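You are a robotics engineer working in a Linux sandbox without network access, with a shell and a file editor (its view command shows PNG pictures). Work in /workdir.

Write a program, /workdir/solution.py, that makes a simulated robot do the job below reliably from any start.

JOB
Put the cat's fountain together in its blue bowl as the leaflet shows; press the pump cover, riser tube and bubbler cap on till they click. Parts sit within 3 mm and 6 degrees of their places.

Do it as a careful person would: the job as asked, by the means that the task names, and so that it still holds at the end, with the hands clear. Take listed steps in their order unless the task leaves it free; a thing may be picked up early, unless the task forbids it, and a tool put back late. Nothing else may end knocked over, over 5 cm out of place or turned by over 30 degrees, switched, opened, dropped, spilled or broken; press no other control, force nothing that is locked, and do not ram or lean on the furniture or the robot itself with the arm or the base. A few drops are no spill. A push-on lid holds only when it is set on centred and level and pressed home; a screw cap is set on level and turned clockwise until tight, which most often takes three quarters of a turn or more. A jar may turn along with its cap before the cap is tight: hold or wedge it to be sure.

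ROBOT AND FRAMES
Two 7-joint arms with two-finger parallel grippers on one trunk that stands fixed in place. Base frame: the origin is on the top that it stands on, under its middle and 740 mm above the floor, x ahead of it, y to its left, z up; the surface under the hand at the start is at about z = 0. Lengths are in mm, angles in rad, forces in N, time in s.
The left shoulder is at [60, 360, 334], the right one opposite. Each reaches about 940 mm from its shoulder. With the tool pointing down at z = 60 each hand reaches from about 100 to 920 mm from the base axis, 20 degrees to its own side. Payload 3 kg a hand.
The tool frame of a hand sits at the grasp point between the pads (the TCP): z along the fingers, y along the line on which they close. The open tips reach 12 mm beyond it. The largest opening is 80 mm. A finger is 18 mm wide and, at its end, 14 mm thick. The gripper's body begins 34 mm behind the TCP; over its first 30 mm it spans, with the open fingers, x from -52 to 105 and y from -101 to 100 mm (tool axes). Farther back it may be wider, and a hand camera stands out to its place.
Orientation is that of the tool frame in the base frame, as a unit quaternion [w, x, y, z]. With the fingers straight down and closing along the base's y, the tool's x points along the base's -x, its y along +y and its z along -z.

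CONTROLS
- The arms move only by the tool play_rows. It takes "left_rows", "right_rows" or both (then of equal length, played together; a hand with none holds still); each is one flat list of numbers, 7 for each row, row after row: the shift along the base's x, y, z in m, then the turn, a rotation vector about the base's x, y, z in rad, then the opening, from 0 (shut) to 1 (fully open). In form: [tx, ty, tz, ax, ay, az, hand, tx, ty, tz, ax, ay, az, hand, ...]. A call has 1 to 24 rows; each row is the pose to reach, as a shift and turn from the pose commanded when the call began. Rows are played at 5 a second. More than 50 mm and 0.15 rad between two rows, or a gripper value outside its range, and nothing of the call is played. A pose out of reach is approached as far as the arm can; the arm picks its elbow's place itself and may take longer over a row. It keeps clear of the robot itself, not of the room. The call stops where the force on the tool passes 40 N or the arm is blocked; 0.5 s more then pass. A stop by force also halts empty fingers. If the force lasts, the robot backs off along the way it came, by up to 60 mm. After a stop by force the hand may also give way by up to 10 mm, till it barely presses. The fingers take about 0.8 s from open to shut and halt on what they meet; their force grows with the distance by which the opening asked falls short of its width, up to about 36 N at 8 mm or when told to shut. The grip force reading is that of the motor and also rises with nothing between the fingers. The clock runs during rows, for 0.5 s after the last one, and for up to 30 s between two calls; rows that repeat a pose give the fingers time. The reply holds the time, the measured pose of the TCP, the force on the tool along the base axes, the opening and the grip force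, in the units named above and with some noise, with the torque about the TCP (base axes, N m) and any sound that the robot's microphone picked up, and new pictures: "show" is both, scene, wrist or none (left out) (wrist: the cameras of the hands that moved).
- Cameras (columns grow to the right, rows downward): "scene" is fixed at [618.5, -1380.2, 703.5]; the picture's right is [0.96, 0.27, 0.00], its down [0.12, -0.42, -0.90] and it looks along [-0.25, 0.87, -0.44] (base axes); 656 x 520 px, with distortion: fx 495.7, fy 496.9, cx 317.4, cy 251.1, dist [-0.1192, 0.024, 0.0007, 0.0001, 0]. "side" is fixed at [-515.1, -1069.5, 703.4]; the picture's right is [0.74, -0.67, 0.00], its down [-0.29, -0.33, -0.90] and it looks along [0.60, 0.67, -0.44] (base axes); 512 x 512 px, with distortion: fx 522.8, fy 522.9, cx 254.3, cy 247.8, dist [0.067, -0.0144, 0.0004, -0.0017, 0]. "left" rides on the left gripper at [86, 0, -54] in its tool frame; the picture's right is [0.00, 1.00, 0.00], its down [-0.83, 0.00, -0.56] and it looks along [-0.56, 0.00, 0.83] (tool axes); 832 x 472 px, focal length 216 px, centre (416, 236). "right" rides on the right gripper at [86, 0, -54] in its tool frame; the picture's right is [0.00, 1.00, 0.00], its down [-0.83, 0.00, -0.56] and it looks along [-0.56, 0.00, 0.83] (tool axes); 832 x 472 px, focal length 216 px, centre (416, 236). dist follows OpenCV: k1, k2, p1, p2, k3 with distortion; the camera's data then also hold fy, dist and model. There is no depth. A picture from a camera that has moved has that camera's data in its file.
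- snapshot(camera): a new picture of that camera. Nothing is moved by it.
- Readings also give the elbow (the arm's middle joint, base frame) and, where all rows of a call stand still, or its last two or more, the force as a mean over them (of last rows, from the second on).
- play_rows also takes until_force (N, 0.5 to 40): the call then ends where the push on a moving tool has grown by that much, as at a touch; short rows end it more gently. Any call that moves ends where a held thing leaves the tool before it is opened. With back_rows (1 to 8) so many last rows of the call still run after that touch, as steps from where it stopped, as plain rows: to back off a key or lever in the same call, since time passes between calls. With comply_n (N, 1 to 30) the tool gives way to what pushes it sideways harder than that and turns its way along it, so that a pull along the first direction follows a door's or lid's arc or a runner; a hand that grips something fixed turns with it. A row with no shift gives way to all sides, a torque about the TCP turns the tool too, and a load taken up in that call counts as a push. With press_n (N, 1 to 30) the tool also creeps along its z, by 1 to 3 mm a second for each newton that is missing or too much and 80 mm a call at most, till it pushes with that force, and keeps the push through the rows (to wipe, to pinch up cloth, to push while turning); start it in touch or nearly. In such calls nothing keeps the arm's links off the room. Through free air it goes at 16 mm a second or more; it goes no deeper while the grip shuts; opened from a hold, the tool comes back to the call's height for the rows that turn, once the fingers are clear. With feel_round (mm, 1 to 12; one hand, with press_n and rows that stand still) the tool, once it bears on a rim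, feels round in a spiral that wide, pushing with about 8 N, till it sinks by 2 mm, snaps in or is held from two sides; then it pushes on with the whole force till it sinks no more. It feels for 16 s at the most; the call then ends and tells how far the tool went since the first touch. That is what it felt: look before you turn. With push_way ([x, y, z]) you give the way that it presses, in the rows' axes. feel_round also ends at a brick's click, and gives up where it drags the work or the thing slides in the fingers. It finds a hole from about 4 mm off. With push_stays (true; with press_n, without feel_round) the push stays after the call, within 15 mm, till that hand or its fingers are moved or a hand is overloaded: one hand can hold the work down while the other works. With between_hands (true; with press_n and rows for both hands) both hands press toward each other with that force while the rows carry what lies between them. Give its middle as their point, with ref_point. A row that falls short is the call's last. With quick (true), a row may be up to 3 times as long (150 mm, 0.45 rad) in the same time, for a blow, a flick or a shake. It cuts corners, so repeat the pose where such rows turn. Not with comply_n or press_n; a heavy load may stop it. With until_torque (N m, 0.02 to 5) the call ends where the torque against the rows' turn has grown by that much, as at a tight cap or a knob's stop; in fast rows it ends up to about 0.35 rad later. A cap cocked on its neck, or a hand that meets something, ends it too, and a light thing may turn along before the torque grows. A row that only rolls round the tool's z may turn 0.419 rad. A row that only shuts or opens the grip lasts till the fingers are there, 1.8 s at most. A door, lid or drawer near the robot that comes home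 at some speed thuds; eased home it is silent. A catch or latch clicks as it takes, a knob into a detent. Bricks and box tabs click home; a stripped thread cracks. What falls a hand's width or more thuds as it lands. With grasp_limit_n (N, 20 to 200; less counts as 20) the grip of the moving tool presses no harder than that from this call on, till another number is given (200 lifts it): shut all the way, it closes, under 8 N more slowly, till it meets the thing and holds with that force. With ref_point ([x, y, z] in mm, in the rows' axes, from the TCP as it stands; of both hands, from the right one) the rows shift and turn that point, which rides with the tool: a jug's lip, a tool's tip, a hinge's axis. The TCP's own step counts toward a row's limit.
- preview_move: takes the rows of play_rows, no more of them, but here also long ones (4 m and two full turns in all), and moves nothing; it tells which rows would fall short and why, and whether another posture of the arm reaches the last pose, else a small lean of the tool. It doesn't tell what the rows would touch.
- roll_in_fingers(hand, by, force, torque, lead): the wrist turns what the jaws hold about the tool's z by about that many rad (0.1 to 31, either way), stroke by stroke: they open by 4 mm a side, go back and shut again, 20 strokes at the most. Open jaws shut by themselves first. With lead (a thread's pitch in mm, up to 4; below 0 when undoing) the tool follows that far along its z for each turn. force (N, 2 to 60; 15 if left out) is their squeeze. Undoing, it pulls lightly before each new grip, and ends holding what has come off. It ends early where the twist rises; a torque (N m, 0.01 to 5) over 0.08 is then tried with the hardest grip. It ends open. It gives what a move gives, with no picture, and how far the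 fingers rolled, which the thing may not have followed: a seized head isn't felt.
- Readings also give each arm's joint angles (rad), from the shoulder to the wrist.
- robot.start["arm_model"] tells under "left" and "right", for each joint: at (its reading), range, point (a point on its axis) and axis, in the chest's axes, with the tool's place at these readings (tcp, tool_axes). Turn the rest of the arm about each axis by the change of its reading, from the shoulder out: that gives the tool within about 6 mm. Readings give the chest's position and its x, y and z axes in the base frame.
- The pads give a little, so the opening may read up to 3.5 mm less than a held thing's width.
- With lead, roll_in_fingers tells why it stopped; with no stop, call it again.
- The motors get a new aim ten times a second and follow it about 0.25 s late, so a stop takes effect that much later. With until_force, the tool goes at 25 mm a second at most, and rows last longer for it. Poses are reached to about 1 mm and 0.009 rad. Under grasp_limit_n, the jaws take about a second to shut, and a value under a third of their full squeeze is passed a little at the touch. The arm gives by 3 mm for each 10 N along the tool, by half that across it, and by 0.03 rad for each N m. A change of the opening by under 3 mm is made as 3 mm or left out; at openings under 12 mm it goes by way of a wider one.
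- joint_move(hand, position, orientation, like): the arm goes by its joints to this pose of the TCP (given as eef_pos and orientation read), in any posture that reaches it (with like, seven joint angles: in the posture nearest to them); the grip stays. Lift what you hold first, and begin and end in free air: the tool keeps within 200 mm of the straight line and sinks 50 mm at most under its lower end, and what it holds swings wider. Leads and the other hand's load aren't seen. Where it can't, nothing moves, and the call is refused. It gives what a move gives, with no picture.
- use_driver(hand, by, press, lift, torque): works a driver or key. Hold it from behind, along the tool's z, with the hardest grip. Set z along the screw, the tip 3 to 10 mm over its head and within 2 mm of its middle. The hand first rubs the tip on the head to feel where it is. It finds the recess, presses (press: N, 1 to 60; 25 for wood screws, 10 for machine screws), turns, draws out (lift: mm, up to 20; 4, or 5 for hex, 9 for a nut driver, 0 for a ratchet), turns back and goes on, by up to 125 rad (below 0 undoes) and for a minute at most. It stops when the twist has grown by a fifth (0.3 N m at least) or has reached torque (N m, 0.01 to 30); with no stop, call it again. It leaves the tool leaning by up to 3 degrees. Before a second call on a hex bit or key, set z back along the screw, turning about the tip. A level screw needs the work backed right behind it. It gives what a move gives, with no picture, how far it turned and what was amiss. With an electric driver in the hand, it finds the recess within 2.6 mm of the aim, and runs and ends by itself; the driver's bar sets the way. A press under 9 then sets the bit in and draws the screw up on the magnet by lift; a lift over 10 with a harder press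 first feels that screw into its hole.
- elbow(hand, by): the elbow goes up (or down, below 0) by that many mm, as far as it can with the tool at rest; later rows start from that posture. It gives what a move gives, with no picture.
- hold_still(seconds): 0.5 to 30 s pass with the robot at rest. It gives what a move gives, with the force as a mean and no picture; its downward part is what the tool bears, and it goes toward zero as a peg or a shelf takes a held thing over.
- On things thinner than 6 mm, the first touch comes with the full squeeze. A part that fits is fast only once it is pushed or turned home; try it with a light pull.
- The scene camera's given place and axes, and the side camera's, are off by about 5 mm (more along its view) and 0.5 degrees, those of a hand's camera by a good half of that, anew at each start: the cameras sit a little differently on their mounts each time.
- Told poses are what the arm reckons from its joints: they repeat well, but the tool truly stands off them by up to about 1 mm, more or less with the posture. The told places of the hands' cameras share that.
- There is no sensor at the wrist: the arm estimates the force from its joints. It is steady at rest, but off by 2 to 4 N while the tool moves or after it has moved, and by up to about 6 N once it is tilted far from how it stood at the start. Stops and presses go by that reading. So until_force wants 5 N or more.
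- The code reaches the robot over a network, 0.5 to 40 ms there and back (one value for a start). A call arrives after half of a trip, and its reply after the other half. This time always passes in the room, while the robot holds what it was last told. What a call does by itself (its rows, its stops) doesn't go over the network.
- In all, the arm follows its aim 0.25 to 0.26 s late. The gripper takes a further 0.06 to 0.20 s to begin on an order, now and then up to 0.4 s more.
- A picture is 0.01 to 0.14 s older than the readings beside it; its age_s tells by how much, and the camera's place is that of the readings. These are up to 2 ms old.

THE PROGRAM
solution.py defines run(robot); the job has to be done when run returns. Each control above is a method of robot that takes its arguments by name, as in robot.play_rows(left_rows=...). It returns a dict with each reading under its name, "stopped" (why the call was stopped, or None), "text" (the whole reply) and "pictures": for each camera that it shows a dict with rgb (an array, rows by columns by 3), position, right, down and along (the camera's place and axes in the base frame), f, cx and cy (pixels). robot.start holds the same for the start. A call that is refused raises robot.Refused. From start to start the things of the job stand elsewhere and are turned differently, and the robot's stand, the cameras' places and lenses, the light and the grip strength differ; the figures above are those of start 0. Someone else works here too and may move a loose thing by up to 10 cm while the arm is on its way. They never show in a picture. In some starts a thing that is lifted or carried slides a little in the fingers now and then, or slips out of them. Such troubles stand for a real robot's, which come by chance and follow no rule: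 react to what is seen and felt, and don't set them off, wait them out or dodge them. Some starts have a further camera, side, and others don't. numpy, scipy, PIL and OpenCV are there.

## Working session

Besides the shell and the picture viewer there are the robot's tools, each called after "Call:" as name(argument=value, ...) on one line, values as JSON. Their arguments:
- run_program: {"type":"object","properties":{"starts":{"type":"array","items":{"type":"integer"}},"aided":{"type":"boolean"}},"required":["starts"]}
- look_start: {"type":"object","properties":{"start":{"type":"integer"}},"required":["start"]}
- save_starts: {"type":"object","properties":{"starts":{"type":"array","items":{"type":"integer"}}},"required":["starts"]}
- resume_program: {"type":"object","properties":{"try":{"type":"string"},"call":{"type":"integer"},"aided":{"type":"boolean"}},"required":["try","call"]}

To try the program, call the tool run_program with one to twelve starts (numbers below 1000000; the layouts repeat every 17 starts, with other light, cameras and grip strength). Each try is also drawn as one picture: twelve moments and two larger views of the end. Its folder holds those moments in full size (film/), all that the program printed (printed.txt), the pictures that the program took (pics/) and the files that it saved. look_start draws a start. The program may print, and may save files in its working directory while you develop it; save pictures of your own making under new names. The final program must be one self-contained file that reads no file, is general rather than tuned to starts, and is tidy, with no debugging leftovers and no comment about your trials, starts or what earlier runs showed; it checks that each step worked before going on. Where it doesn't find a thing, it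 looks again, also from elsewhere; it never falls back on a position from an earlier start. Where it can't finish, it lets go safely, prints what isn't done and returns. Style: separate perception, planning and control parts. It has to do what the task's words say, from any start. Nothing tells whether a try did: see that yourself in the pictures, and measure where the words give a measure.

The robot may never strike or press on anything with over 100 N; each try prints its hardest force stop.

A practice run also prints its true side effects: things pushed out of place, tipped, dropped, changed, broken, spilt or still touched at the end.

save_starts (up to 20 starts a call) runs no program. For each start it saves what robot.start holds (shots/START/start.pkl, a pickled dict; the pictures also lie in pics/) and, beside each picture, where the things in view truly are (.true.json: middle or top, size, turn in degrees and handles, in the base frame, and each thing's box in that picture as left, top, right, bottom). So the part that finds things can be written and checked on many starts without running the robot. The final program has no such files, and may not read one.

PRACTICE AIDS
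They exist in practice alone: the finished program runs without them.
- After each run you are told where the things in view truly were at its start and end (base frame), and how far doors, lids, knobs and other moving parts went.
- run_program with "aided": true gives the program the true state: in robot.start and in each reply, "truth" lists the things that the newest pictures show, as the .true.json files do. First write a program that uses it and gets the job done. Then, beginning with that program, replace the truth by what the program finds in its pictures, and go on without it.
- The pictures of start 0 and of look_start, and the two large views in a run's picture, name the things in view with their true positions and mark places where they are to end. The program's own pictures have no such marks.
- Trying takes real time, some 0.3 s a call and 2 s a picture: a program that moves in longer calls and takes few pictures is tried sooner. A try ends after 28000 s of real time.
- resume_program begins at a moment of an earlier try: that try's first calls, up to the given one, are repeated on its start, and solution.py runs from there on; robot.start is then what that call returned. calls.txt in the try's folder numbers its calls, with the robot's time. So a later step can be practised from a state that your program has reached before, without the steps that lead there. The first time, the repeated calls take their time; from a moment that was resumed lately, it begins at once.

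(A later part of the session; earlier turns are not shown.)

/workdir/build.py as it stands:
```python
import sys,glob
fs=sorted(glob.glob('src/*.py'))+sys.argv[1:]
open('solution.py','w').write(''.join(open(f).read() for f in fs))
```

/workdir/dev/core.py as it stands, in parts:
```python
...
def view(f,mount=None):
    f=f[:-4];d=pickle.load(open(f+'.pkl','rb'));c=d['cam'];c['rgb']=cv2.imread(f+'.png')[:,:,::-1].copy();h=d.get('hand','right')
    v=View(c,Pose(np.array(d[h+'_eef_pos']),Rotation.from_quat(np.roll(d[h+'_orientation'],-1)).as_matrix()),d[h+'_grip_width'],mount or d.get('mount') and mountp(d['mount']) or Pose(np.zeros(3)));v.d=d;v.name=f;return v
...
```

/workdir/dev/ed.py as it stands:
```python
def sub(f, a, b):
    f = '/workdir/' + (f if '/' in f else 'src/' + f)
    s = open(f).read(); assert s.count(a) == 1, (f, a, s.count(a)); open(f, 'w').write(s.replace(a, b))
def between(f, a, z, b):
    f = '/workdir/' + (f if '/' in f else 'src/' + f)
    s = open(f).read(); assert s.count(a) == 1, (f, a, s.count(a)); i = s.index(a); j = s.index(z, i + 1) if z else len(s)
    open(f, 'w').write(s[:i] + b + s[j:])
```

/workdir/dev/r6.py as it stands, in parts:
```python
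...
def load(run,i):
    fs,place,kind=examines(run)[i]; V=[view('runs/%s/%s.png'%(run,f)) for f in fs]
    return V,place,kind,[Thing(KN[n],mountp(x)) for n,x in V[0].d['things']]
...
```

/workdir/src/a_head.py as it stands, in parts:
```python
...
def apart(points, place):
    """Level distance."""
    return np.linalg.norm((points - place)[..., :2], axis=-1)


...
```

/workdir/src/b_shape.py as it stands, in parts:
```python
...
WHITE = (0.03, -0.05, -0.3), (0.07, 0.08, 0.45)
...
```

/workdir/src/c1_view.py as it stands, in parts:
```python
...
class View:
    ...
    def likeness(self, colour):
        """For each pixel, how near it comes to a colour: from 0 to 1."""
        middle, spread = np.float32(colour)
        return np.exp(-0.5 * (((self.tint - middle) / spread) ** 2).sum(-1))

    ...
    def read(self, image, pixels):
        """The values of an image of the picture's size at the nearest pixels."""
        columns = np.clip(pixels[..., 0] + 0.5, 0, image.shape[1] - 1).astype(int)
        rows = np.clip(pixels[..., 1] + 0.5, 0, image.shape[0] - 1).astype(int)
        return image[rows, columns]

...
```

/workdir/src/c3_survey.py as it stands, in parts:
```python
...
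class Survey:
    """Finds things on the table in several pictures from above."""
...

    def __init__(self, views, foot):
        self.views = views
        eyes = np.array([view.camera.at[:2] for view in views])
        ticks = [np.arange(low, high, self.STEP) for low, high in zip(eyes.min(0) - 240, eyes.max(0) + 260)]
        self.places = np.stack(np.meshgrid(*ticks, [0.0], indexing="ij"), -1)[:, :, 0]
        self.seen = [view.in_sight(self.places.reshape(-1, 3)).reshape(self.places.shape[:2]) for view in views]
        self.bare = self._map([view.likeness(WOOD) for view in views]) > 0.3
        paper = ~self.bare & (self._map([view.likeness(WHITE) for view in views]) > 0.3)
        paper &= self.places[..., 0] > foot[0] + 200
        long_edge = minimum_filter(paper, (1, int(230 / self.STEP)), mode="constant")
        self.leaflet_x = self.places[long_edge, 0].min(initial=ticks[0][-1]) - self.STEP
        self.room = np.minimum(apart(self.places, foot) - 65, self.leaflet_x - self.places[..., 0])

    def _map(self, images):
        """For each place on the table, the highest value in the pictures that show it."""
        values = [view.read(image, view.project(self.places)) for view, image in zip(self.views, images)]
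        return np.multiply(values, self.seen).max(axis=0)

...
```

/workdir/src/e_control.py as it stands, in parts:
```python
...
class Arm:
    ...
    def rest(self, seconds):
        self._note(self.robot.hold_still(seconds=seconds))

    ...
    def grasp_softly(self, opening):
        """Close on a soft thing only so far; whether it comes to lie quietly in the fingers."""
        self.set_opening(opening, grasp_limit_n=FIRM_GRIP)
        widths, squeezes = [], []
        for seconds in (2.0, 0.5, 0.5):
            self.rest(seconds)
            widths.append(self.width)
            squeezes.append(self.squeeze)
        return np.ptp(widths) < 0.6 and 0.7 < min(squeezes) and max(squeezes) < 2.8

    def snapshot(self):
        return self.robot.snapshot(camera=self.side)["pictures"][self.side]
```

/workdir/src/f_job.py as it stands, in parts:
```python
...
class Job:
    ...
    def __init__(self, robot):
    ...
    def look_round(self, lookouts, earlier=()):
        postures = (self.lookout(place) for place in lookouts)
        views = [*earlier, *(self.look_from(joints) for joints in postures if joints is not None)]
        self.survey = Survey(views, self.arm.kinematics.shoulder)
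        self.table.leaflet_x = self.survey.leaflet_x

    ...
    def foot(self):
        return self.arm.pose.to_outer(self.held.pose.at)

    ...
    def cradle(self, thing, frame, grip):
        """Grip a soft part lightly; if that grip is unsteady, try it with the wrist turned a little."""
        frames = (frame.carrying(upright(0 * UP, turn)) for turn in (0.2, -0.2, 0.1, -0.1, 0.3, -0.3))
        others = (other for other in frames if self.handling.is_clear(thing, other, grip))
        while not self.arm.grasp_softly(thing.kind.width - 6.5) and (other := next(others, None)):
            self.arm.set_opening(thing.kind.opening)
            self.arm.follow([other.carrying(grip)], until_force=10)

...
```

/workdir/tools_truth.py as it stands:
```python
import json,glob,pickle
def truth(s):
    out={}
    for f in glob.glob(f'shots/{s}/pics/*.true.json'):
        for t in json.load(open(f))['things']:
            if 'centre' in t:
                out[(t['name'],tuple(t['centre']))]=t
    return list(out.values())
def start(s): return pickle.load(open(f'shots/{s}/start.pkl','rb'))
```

Call:
run_program(starts=[209,312,211], aided=true)

```text
start 209: the program ran to its end; ended at 1115 s after 715 calls; force stops 0; side effects: none; picture: runs/037_start209/film.png
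truly, at the start (base frame, mm): fountain bowl middle [310.0, -350.0, 30.0], turned -90.0 degrees; pump motor middle [180.0, -285.0, 11.0], turned -86.0 degrees; impeller middle [154.0, -489.0, 18.0], turned -73.0 degrees; foam sleeve middle [195.0, -562.0, 13.0], turned -85.0 degrees; filter holder middle [375.0, -560.0, 11.0], turned -65.0 degrees; charcoal cartridge middle [218.0, -635.0, 8.0], turned -81.0 degrees; charcoal cartridge middle [192.0, -708.0, 8.0], turned -84.0 degrees; drinking disc middle [370.0, -134.0, 11.0], turned -92.0 degrees; spout cup middle [106.0, -156.0, 14.0], turned -111.0 degrees; pump cover middle [228.0, -172.0, 15.0], turned -71.0 degrees; riser tube middle [429.0, -715.0, 35.0], turned -114.0 degrees; bubbler cap middle [388.0, -757.0, 8.0], turned -81.0 degrees; white clothespin middle [235.0, 15.0, 8.0], turned 14.0 degrees; yellow t-shirt middle [416.0, 261.0, 2.0], its own corners (two of the hem, then the upper outer ends) [[166.0, 398.0, 2.0], [207.0, 67.0, 2.0], [561.0, 24.0, 3.0], [499.0, 525.0, 3.0]], the middle of its top edge [617.0, 285.0, 2.0], 100% lying open; fountain leaflet middle [603.0, -378.0, 133.0], turned -90.0 degrees
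truly, at the end (base frame, mm): fountain bowl middle [310.0, -350.0, 30.0], turned -90.0 degrees; pump motor middle [180.0, -285.0, 11.0], turned -86.0 degrees; impeller middle [154.0, -489.0, 18.0], turned -73.0 degrees; foam sleeve middle [194.0, -561.0, 13.0], turned -107.0 degrees; filter holder middle [375.0, -560.0, 11.0], turned -65.0 degrees; charcoal cartridge middle [218.0, -635.0, 8.0], turned -81.0 degrees; charcoal cartridge middle [192.0, -708.0, 8.0], turned -84.0 degrees; drinking disc middle [370.0, -134.0, 11.0], turned -92.0 degrees; spout cup middle [106.0, -156.0, 14.0], turned -111.0 degrees; pump cover middle [228.0, -172.0, 15.0], turned -71.0 degrees; riser tube middle [429.0, -715.0, 35.0], turned -114.0 degrees; bubbler cap middle [388.0, -757.0, 8.0], turned -81.0 degrees; impeller stand middle [154.0, -489.0, 6.0], turned -73.0 degrees; yellow t-shirt middle [416.0, 261.0, 2.0], its own corners (two of the hem, then the upper outer ends) [[166.0, 398.0, 2.0], [207.0, 67.0, 2.0], [561.0, 24.0, 3.0], [499.0, 525.0, 3.0]], the middle of its top edge [617.0, 285.0, 2.0], 100% lying open; white clothespin middle [235.0, 15.0, 8.0], turned 14.0 degrees; folded blue t-shirt middle [448.0, 672.0, 31.0], turned -89.0 degrees
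[(3, 1), (2, 0), (3, 1), (2, 0), (2, 0), (1, 0), (2, 1), (2, 0), (1, -1), (1, 0), (1, 0), (1, 0), (2, 0), (1, -1), (2, 0), (3, -1), (1, 0), (1, 1), (1, 0), (1, -1), (3, 0), (2, 0), (1, 0), (1, 1), (1, 0), (1, 0), (1, -1), (2, 0), (3, 0), (3, 0)]

start 312: the program ran to its end; ended at 1212 s after 860 calls; force stops 0; side effects: none; picture: runs/037_start312/film.png
truly, at the start (base frame, mm): fountain bowl middle [311.0, -349.0, 30.0], turned -90.0 degrees; pump motor middle [268.0, -153.0, 11.0], turned -87.0 degrees; impeller middle [167.0, -494.0, 18.0], turned -110.0 degrees; foam sleeve middle [213.0, -579.0, 13.0], turned -87.0 degrees; filter holder middle [375.0, -560.0, 11.0], turned -65.0 degrees; charcoal cartridge middle [129.0, -559.0, 8.0], turned -75.0 degrees; charcoal cartridge middle [177.0, -726.0, 8.0], turned -99.0 degrees; drinking disc middle [394.0, -135.0, 11.0], turned -94.0 degrees; spout cup middle [141.0, -66.0, 14.0], turned -77.0 degrees; pump cover middle [151.0, -191.0, 15.0], turned -125.0 degrees; riser tube middle [402.0, -712.0, 35.0], turned -120.0 degrees; bubbler cap middle [205.0, -779.0, 8.0], turned -102.0 degrees; fountain leaflet middle [607.0, -278.0, 133.0], turned -90.0 degrees; impeller stand middle [167.0, -494.0, 6.0], turned -110.0 degrees; white clothespin middle [235.0, 15.0, 8.0], turned 14.0 degrees
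truly, at the end (base frame, mm): fountain bowl middle [311.0, -349.0, 30.0], turned -90.0 degrees; pump motor middle [268.0, -153.0, 11.0], turned -87.0 degrees; impeller middle [167.0, -494.0, 18.0], turned -110.0 degrees; foam sleeve middle [213.0, -579.0, 13.0], turned -68.0 degrees; filter holder middle [375.0, -560.0, 11.0], turned -65.0 degrees; charcoal cartridge middle [129.0, -559.0, 8.0], turned -75.0 degrees; charcoal cartridge middle [177.0, -726.0, 8.0], turned -99.0 degrees; drinking disc middle [394.0, -135.0, 11.0], turned -94.0 degrees; spout cup middle [141.0, -66.0, 14.0], turned -77.0 degrees; pump cover middle [151.0, -191.0, 15.0], turned -125.0 degrees; riser tube middle [402.0, -712.0, 35.0], turned -120.0 degrees; bubbler cap middle [205.0, -779.0, 8.0], turned -102.0 degrees; impeller stand middle [167.0, -494.0, 6.0], turned -110.0 degrees; yellow t-shirt middle [416.0, 261.0, 2.0], its own corners (two of the hem, then the upper outer ends) [[166.0, 398.0, 2.0], [207.0, 67.0, 2.0], [561.0, 24.0, 3.0], [499.0, 525.0, 3.0]], the middle of its top edge [617.0, 285.0, 2.0], 100% lying open; white clothespin middle [235.0, 15.0, 8.0], turned 14.0 degrees; folded blue t-shirt middle [448.0, 672.0, 31.0], turned -89.0 degrees
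[(3, 1), (2, 0), (1, 1), (6, 0), (7, 1), (3, 1), (6, 0), (3, -1), (7, 1), (3, 0), (1, 1), (1, 1), (1, 1), (3, 0), (4, 1), (1, 1), (1, 1), (1, 0), (1, 0), (2, 1), (2, 0), (1, 1), (3, 0), (2, 0), (7, 12), (3, 0), (1, 1), (1, 0), (1, 1), (1, 1)]

start 211: the program ran to its end; ended at 949 s after 667 calls; force stops 0; side effects: none; picture: runs/037_start211/film.png
truly, at the start (base frame, mm): fountain bowl middle [310.0, -350.0, 30.0], turned -90.0 degrees; pump motor middle [148.0, -236.0, 11.0], turned -108.0 degrees; impeller middle [172.0, -438.0, 18.0], turned -122.0 degrees; foam sleeve middle [218.0, -574.0, 13.0], turned -89.0 degrees; filter holder middle [375.0, -560.0, 11.0], turned -65.0 degrees; charcoal cartridge middle [141.0, -525.0, 8.0], turned -83.0 degrees; charcoal cartridge middle [123.0, -706.0, 8.0], turned -99.0 degrees; drinking disc middle [366.0, -132.0, 11.0], turned -90.0 degrees; spout cup middle [100.0, -112.0, 14.0], turned -55.0 degrees; pump cover middle [215.0, -175.0, 15.0], turned -100.0 degrees; riser tube middle [240.0, -703.0, 35.0], turned -64.0 degrees; bubbler cap middle [384.0, -754.0, 8.0], turned -74.0 degrees; fountain leaflet middle [604.0, -400.0, 133.0], turned -90.0 degrees; impeller stand middle [172.0, -438.0, 6.0], turned -122.0 degrees
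truly, at the end (base frame, mm): fountain bowl middle [310.0, -350.0, 30.0], turned -90.0 degrees; pump motor middle [148.0, -236.0, 11.0], turned -108.0 degrees; impeller middle [172.0, -438.0, 18.0], turned -122.0 degrees; foam sleeve middle [218.0, -574.0, 13.0], turned -168.0 degrees; filter holder middle [375.0, -560.0, 11.0], turned -65.0 degrees; charcoal cartridge middle [141.0, -525.0, 8.0], turned -83.0 degrees; charcoal cartridge middle [123.0, -706.0, 8.0], turned -99.0 degrees; drinking disc middle [366.0, -132.0, 11.0], turned -90.0 degrees; spout cup middle [100.0, -112.0, 14.0], turned -55.0 degrees; pump cover middle [215.0, -175.0, 15.0], turned -100.0 degrees; riser tube middle [240.0, -703.0, 35.0], turned -64.0 degrees; bubbler cap middle [384.0, -754.0, 8.0], turned -74.0 degrees; impeller stand middle [172.0, -438.0, 6.0], turned -122.0 degrees; yellow t-shirt middle [416.0, 261.0, 2.0], its own corners (two of the hem, then the upper outer ends) [[166.0, 398.0, 2.0], [207.0, 67.0, 2.0], [561.0, 24.0, 3.0], [499.0, 525.0, 3.0]], the middle of its top edge [617.0, 285.0, 2.0], 100% lying open; white clothespin middle [235.0, 15.0, 8.0], turned 14.0 degrees; fountain leaflet middle [604.0, -400.0, 133.0], turned -90.0 degrees
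[(1, 1), (1, 0), (1, 1), (1, 0), (1, 1), (1, 1), (2, 0), (2, 1), (1, 1), (1, 2), (2, 0), (2, 0), (1, 1), (1, 0), (1, 1), (3, 0), (1, 1), (2, 2), (2, 1), (1, 0), (1, 1), (1, 0), (1, 0), (3, 1), (2, 0), (2, 0), (1, 0), (3, 1), (2, 1), (2, 0)]
```

```bash
cd /workdir; cat runs/037_start312/foam.txt | cut -c1-200; cat dev/drop.py
```

```text
47.4/3.0 47.3/2.8 48.8/1.8q L 48.8/1.6 48.8/1.8 48.8/1.9 48.8/1.3 48.8/2.3 1
49.0/1.8 49.0/2.0q L 49.0/1.9 49.0/1.3 49.0/1.6 49.0/1.6 49.0/2.1 0
48.6/1.8q L 48.6/1.4 48.6/1.5 48.6/1.4 48.6/1.3 48.6/1.6 1
46.9/2.5 46.8/3.6 46.8/2.7 45.6/2.1 46.9/3.0 48.1/1.8q L 48.1/2.5 48.1/2.0 48.1/1.7 48.1/1.6 48.1/1.8 0
49.5/2.0 49.6/2.6 48.6/0.2 46.9/2.5 46.8/3.0 49.6/4.7 47.8/1.6q L 47.8/1.8 47.8/1.9 47.8/1.7 47.8/2.0 47.8/2.1 1
47.3/6.3 46.8/3.0 49.0/1.6q L 49.0/1.9 49.0/2.1 49.0/1.8 49.0/1.8 49.0/1.5 1
44.7/15.6 47.6/2.7 48.6/0.5 48.6/2.0 49.1/2.6 47.9/2.1q L 47.9/2.2 47.9/2.7 47.9/2.4 47.9/2.3 47.9/2.5 0
49.6/3.9 47.9/0.3 48.8/2.1q L 48.8/2.0 48.8/1.7 48.8/1.8 48.8/2.2 48.8/1.7 -1
49.1/2.4 46.8/2.6 47.1/5.0 48.6/1.7 48.8/2.3 50.2/4.3 48.1/2.9 L 47.9/2.5 47.8/2.4 47.8/1.6 47.8/2.0 47.8/1.9 1
48.8/1.7 46.8/2.9 48.8/1.8q L 48.6/1.9 48.8/2.1 48.6/1.8 49.0/2.1 48.8/1.3 0
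46.8/2.7q L 46.8/2.3 46.8/2.4 46.8/1.9 46.8/2.3 46.8/2.2 1
49.0/1.6q L 49.0/2.0 49.0/1.8 49.0/1.3 49.0/1.9 49.0/1.7 1
48.8/1.8q L 48.8/2.1 48.8/2.4 48.8/2.5 48.8/2.1 48.8/1.7 1
45.6/17.9 47.4/2.4 48.6/1.4q L 48.6/2.1 48.6/1.6 48.6/1.4 48.6/1.8 48.6/1.7 0
49.0/2.8 47.9/1.5 49.1/5.4 48.8/2.1q L 48.8/2.3 48.8/1.8 48.8/1.6 48.8/2.1 48.8/1.5 1
47.3/2.2q L 47.3/2.3 47.3/2.7 47.3/2.7 47.3/1.9 47.3/2.4 1
48.8/1.7q L 48.8/1.4 48.8/1.4 48.8/2.2 48.8/1.7 48.8/1.4 1
47.6/2.4q L 47.6/1.9 47.6/2.0 47.6/2.1 47.6/1.7 47.6/1.7 0
48.6/1.7q L 48.6/2.2 48.6/1.5 48.6/2.2 48.6/1.6 48.6/1.8 0
46.9/2.5 47.3/2.6q L 47.3/2.2 47.3/2.6 47.3/3.1 47.3/2.1 47.3/2.4 1
49.6/5.0 47.1/2.4q L 47.1/2.6 47.1/2.3 47.1/2.5 47.1/3.0 47.1/3.0 0
47.4/2.6q L 47.4/2.5 47.4/2.4 47.4/2.8 47.4/2.5 47.4/2.5 1
49.6/8.2 46.8/2.9 48.8/1.9q L 48.8/1.1 48.8/2.0 48.8/1.7 48.8/1.7 48.8/2.0 0
50.2/3.1 46.8/2.2q L 46.8/2.7 46.8/2.0 46.8/1.7 46.8/2.5 46.8/1.9 0
46.9/3.5 48.8/1.5 46.9/2.7 50.2/3.2 46.8/2.9 49.0/2.0 48.8/4.9 L 41.7/7.4 48.1/1.8 48.1/2.2 48.1/2.2 48.1/1.2 12
50.3/4.3 48.5/0.4 48.6/1.3q L 48.6/1.2 48.6/1.6 48.6/1.9 48.6/1.4 48.6/1.7 0
48.8/1.4q L 48.8/1.4 48.8/1.9 48.8/1.8 48.8/1.4 48.8/2.0 1
47.3/2.2q L 47.3/2.0 47.3/1.7 47.3/1.8 47.3/1.7 47.3/1.9 0
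47.8/2.6q L 47.8/2.4 47.8/1.9 47.8/2.4 47.8/1.6 47.8/1.7 1
48.6/1.7q L 48.6/2.2 48.6/2.0 48.6/1.9 48.6/2.1 48.6/2.0 1

# ---- development only: let parts fall on purpose, to practise the recovery ----
DROPPED = []; DICE = np.random.default_rng(int(time.time() * 1000) % 100000)
_carry = Job.carry
def carry(s, station):
    n = len(s.table.fitted)
    if sys._getframe(1).f_code.co_name == 'install' and n not in DROPPED and n > FIRST and DICE.random() < SHARE.get(s.held.kind.name.split()[-1], 0.6):
        DROPPED.append(n)
        around = replace(s.handling.around(s.held.kind.width, held=s.held), travel_gap=12.0)
        way = s.planner.route(s.arm.joints, station.joints, around, True)
        if way:
            way = [s.arm.joints] + way; u = DICE.uniform(*ALONG) * (len(way) - 1); k = int(u)
            for q in way[1:k + 1] + [way[k] + (u - k) * (way[k + 1] - way[k])]: s.arm.move_joints(q)
            p = s.arm.pose; d = unit((station.frame.at - p.at) * (1, 1, 0))
            s.arm.opening = s.held.kind.width + 8
            s.arm.play([p.shifted(d * 8 * i + UP * i) for i in (1, 2, 3)])
            print('DROP', s.held.kind.name, p.at.round()); REC[0].note('DROP', s.held.kind.name, p.at.round())
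            raise Trouble('dropped')
    return _carry(s, station)
Job.carry = carry
SHARE = {"holder": 0.6, "disc": 0.6, "motor": 0.5, "cover": 0.6, "impeller": 0.7, "sleeve": 0.7, "tube": 0.7, "cartridge": 0.7, "cup": 0.9, "cap": 0.9}; ALONG = (0.05, 0.85); FIRST = DICE.choice([0, 0, 3, 4, 6, 8])
```

```bash
cd /workdir && python3 - <<'E'
exec(open('dev/ed.py').read())
between('e_control.py','        widths, squeezes = [], []','    def snapshot','''        widths, steady = [], True
        for seconds in (2.0, 0.5, 0.5):
            self.rest(seconds)
            widths.append(self.width)
            steady &= 0.7 < self.squeeze < 2.7 + 0.4 * (opening - self.width)
        return steady and np.ptp(widths) < 0.6

''')
sub('f_job.py','for turn in (0.2, -0.2, 0.1, -0.1, 0.3, -0.3))','for turn in 2 * (0.2, -0.2, 0.1, -0.1, 0.3, -0.3))')
import pickle,glob
for d in sorted(glob.glob('runs/02[67]_*')):
    v=[pickle.load(open(f,'rb'))['leaflet_x'] for f in glob.glob(d+'/state_*.pkl')]
    print(d[5:],sorted(set(round(x) for x in v)),end='; ')
E
grep -n -e slide_bowl -e making_room -e TROUBLE runs/027_start305/log.txt | cut -c1-220 | head -20; grep -n -e slide_bowl -e making_room -e TROUBLE runs/027_start307/log.txt | cut -c1-220 | head -20
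```

```text
026_start200 [513]; 026_start201 [509, 510]; 026_start202 [508]; 026_start203 [506]; 026_start204 [510]; 026_start205 [508, 510]; 026_start206 [509]; 026_start207 [506, 507]; 026_start208 [509, 510]; 026_start209 [508]; 026_start210 [511, 512]; 026_start211 [508, 510]; 027_start300 [510, 511]; 027_start301 [509, 510]; 027_start302 [380, 505, 506, 509, 510]; 027_start303 [506, 507, 508]; 027_start304 [511, 512, 515, 516, 518, 519]; 027_start305 [508, 509, 513]; 027_start306 [505, 509]; 027_start307 [507, 508, 509, 511, 512, 513, 520]; 027_start308 [354, 355, 364, 509, 510]; 027_start312 [511, 512]; 41:   # making_room [ 91.76 -24.59   0.  ]
47:29 snapshot s029_slide_bowl_motor
53:35 snapshot s035_slide_bowl_motor
54:   # slide_bowl bowl [ 397.7 -374.3    0.6] tilt0.0 s0.18; bowl [ 385.7 -369.3   -0.2] tilt0.0 s0.70T[388.0, -370.0] z0.0 t0 18s
70:   # !!!!! TROUBLE something is in the fingers' way | last: motor [ 165.5 -311.7   -0. ] tilt0.0 s0.80; motor [ 165.5 -311.7   -0. ] tilt0.0 s0.80
145:97 snapshot s097_slide_bowl_impeller
151:103 snapshot s103_slide_bowl_impeller
152:   # slide_bowl bowl [ 331.9 -357.    -0.4] tilt0.0 s0.65; bowl [ 331.9 -357.    -0.4] tilt0.0 s0.64T[334.0, -356.0] z0.0 t0 16s
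157:107 snapshot s107_slide_bowl_impeller
163:113 snapshot s113_slide_bowl_impeller
164:   # slide_bowl bowl [ 307.7 -351.1   -0.5] tilt0.0 s0.28; bowl [ 305.5 -352.5   -0.3] tilt0.0 s0.64T[308.0, -352.0] z0.0 t0 11s
175:   # making_room [67.61 18.12  0.  ]
181:124 snapshot s124_slide_bowl_impeller
187:130 snapshot s130_slide_bowl_impeller
188:   # slide_bowl bowl [ 317.9 -350.4    0.3] tilt0.0 s0.40; bowl [ 318.5 -351.6    0. ] tilt0.0 s0.66T[320.0, -351.0] z0.0 t0 15s
197:   # making_room [67.61 18.12  0.  ]
203:139 snapshot s139_slide_bowl_impeller
209:145 snapshot s145_slide_bowl_impeller
210:   # slide_bowl bowl [ 384.2 -332.2   -0. ] tilt0.0 s0.65; bowl [ 384.2 -332.2   -0. ] tilt0.0 s0.66T[386.0, -331.0] z0.0 t0 15s
266:184 snapshot s184_slide_bowl_cover
43:   # making_room [ 67.61 -18.12   0.  ]
49:31 snapshot s031_slide_bowl_motor
55:37 snapshot s037_slide_bowl_motor
56:   # slide_bowl bowl [ 335.8 -359.6   -0.2] tilt0.0 s0.69; bowl [ 335.8 -359.6   -0.2] tilt0.0 s0.71T[336.0, -359.0] z0.0 t0 14s
65:   # making_room [ 43.47 -11.65   0.  ]
72:47 snapshot s047_slide_bowl_motor
73:   # !!!!! TROUBLE the bowl is not where it was seen | last: bowl [ 335.9 -359.7   -0.1] tilt0.0 s0.11; bowl [ 341.  -355.4   -0.1] tilt0.0 s0.10
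149:100 snapshot s100_slide_bowl_impeller
155:106 snapshot s106_slide_bowl_impeller
156:   # slide_bowl bowl [ 309.9 -352.3   -0.5] tilt0.0 s0.23; bowl [ 311.5 -354.1   -0.4] tilt0.0 s0.58T[311.0, -353.0] z0.0 t0 14s
267:   # !!!!! TROUBLE it slipped out of the fingers | last: sleev [ 221.4 -539.3   -0.1] tilt0.0 s0.84; sleev [ 221.4 -539.3   -0.1] tilt0.0 s0.84
344:   # !!!!! TROUBLE dropped | last: tube [ 160.8 -573.8    0.1] tilt0.0 s0.81; tube [ 160.8 -573.8    0.1] tilt0.0 s0.81
384:   # making_room [-11.65  43.47   0.  ]
390:271 snapshot s271_slide_bowl_tube
396:277 snapshot s277_slide_bowl_tube
397:   # slide_bowl bowl [ 303.2 -324.2   -0.3] tilt0.0 s0.60; bowl [ 303.2 -324.2   -0.3] tilt0.0 s0.60T[304.0, -323.0] z0.0 t0 37s
487:343 snapshot s343_slide_bowl_holder
490:   # !!!!! TROUBLE something is in the fingers' way | last: bowl [ 303.5 -324.2    0.3] tilt0.0 s0.62; bowl [ 303.5 -324.2    0.3] tilt0.0 s0.62
528:   # !!!!! TROUBLE dropped | last: holde [ 375.3 -560.5   -0.3] tilt0.0 s0.76; holde [ 375.3 -560.5   -0.3] tilt0.0 s0.76
600:   # !!!!! TROUBLE dropped | last: cartr [ 168.1 -647.2   -0. ] tilt0.0 s0.91; cartr [ 168.1 -647.2   -0. ] tilt0.0 s0.91
```

```bash
cd /workdir && python3 - <<'E'
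exec(open('dev/ed.py').read())
sub('c3_survey.py','def __init__(self, views, foot):','def __init__(self, views, foot, leaflet_x=None):')
between('c3_survey.py','        paper = ~self.bare &','    def _map(','''        self.leaflet_x = leaflet_x or self._paper_edge(foot[0] + 200)
        self.room = np.minimum(apart(self.places, foot) - 65, self.leaflet_x - self.places[..., 0])

    def _paper_edge(self, beyond):
        """The x short of which the table is free of the leaflet, which stands across it."""
        paper = ~self.bare & (self._map([view.likeness(WHITE) for view in self.views]) > 0.3)
        long_edge = minimum_filter(paper & (self.places[..., 0] > beyond), (1, int(230 / self.STEP)), mode="constant")
        return self.places[long_edge, 0].min(initial=self.places[-1, 0, 0]) - 2 * self.STEP

''')
sub('f_job.py','''        self.survey = Survey(views, self.arm.kinematics.shoulder)
''','''        self.survey = Survey(views, self.arm.kinematics.shoulder, self.table.leaflet_x if self.first_views else None)
''')
E
cat dev/p1.py; python3 build.py dev/rec.py dev/main.py
```

```text
exec(open('dev/core.py').read())
from tools_truth import *
PN={p.name:p for p in STEPS}
def world(s):
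    st=start(s);K=Kinematics(st['arm_model']['right'],st['chest position']);KL=Kinematics(st['arm_model']['left'],st['chest position'])
    T=[t for t in truth(s) if 'size' in t];U=[]
    for t in T:
        if not any(u['name']==t['name'] and np.linalg.norm(np.subtract(u['centre'],t['centre']))<9 for u in U): U.append(t)
    at=lambda t:np.r_[t['centre'][:2],t['foot_top_z'][0]];g=lambda n:[t for t in U if t['name']==n][0]
    tb=Table(505,[Thing(BOWL,upright(at(g('fountain bowl'))))],[Thing(STAND,upright(at(g('impeller'))*[1,1,0]))]+[Thing(PN[t['name']],upright(at(t),np.radians(-65))) for t in U if t['name'] in PN])
    P=Planner(K);return tb,P,Handling(P,tb,arm_balls(KL,np.array([0,0,0,2,0,1,0.]))),K
def lean_of(g): return np.degrees(np.arctan2(g.axes[0,2],-g.axes[2,2]))
if __name__=='__main__':
  for s in map(int,sys.argv[1:]):
    tb,P,H,K=world(s);near=np.array([0,0,0,2.8,2.7,-.3,0]);out=[];t0=time.time()
    for p in STEPS:
        th=[t for t in tb.loose if t.kind is p]
        if not th: out.append(p.name+' ABSENT');tb.fitted.append(Thing(p,tb.seat_of(p)));continue
        th=th[0];sh=None;tr=H.fitting(th,near);n=p.name.split()[-1][:4]
        if not tr:
            t1=time.time();d=H.staging(th,near);sh=None;home=tb.fitted[0].pose.at
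            if not d and (sh:=H.making_room(th,near)) is not None: tb.move_bowl(home+sh);d=H.staging(th,near)
            if not d: out.append(n+' R%d NO-DRAW'%apart(th.pose.at,np.array([65.5,-353.8,0])))
            else:
                tool=d.take.frame.carrying(d.grip);vp=H.viewpoint(th,near)
                out.append(n+' stage %s l%d back%.0f gaps%s d%d %.0fs %s'%('' if sh is None else sh[:2].round(),round(lean_of(d.grip)),abs(d.grip.at[0]),np.round(np.ravel(P.hand_gaps([tool],H.around(p.opening,th))),1),apart(d.put.frame.at,th.pose.at),time.time()-t1,'NOVIEW' if vp is None else ''));tb.loose.remove(th);th=Thing(p,d.put.frame);tb.loose.append(th)
                tr=H.fitting(th,near)
                if not tr: out.append('NOFIT')
        if tr:
            near=tr.put.joints
            if round(lean_of(tr.grip))!=p.leans[0]: out.append(n+' l%d'%round(lean_of(tr.grip)))
        seat=tb.seat_of(p);tb.loose.remove(th);tb.fitted.append(Thing(p,seat))
        if sh is not None: out.append('back' if H.sliding(-sh,near) else 'NOBACK');tb.move_bowl(home)
    print(s,round(time.time()-t0),out,flush=True)
```

```bash
cd /workdir && sed -i 's/tb=Table(505,/tb=Table(500,/' dev/p1.py && (timeout 550 python3 dev/p1.py 0 1 2 3 4 5 6 7 8 > /tmp/p1a.txt 2>&1 & timeout 550 python3 dev/p1.py 9 10 11 12 13 14 15 16 > /tmp/p1b.txt 2>&1; wait); cat /tmp/p1a.txt /tmp/p1b.txt | cut -c1-420
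```

```text
0 7 ['impe l15']
1 12 ['moto stage [ 68. -18.] l-55 back4 gaps[10.2  1.9] d70 3s ', 'back', 'impe stage  l-45 back0 gaps[13.2  1.1] d70 1s ']
2 9 ['moto stage  l-45 back0 gaps[14.   9.5] d25 0s ', 'impe l15']
3 10 ['moto stage [ 39. -23.] l-55 back0 gaps[9.5 3.3] d44 1s ', 'back', 'impe stage  l-55 back0 gaps[15.5  4.8] d69 1s ']
4 9 ['impe stage [39. 22.] l-62 back4 gaps[13.4  0.8] d70 1s ', 'back']
5 9 ['moto stage [ 39. -23.] l-45 back0 gaps[10.9  4.2] d25 1s ', 'back']
6 7 []
7 11 ['moto stage  l-45 back0 gaps[12.8 10.9] d25 1s ', 'impe stage  l-45 back0 gaps[14.6  6.8] d69 1s ']
8 8 ['moto stage  l-45 back0 gaps[10.5  4.3] d45 1s ']
9 11 ['impe stage  l-55 back8 gaps[7.4 3. ] d69 1s ', 'cove stage  l-45 back0 gaps[8.  9.6] d25 1s ']
10 10 ['moto stage  l-55 back0 gaps[10.7  9.2] d44 1s ']
11 9 ['moto stage  l20 back2 gaps[10.6  4.2] d69 1s ']
12 8 ['moto stage [ 43. -12.] l20 back6 gaps[4.1 3.1] d45 2s ', 'back', 'pump cover ABSENT']
13 9 ['moto stage  l-55 back0 gaps[10.7 13.8] d44 1s ']
14 13 ['moto stage [ 68. -18.] l-55 back4 gaps[10.2  4.2] d45 2s ', 'back', 'impe stage [68. 18.] l-55 back8 gaps[11.4  1. ] d70 2s ', 'back']
15 10 ['impe stage [43. 12.] l-45 back0 gaps[10.8  4.8] d70 1s ', 'back']
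16 15 ['moto stage [70.  0.] l-55 back4 gaps[3.9 1.8] d70 4s ', 'back', 'impe stage [68. 18.] l-55 back8 gaps[11.4  0.6] d70 2s ', 'back']
```

```bash
cd /workdir && python3 build.py dev/rec.py dev/main.py && rm -rf old/src_038 && cp -r src old/src_038; python3 -c "print([(s,s%17) for s in range(403,415)])"
```

```text
[(403, 12), (404, 13), (405, 14), (406, 15), (407, 16), (408, 0), (409, 1), (410, 2), (411, 3), (412, 4), (413, 5), (414, 6)]
```

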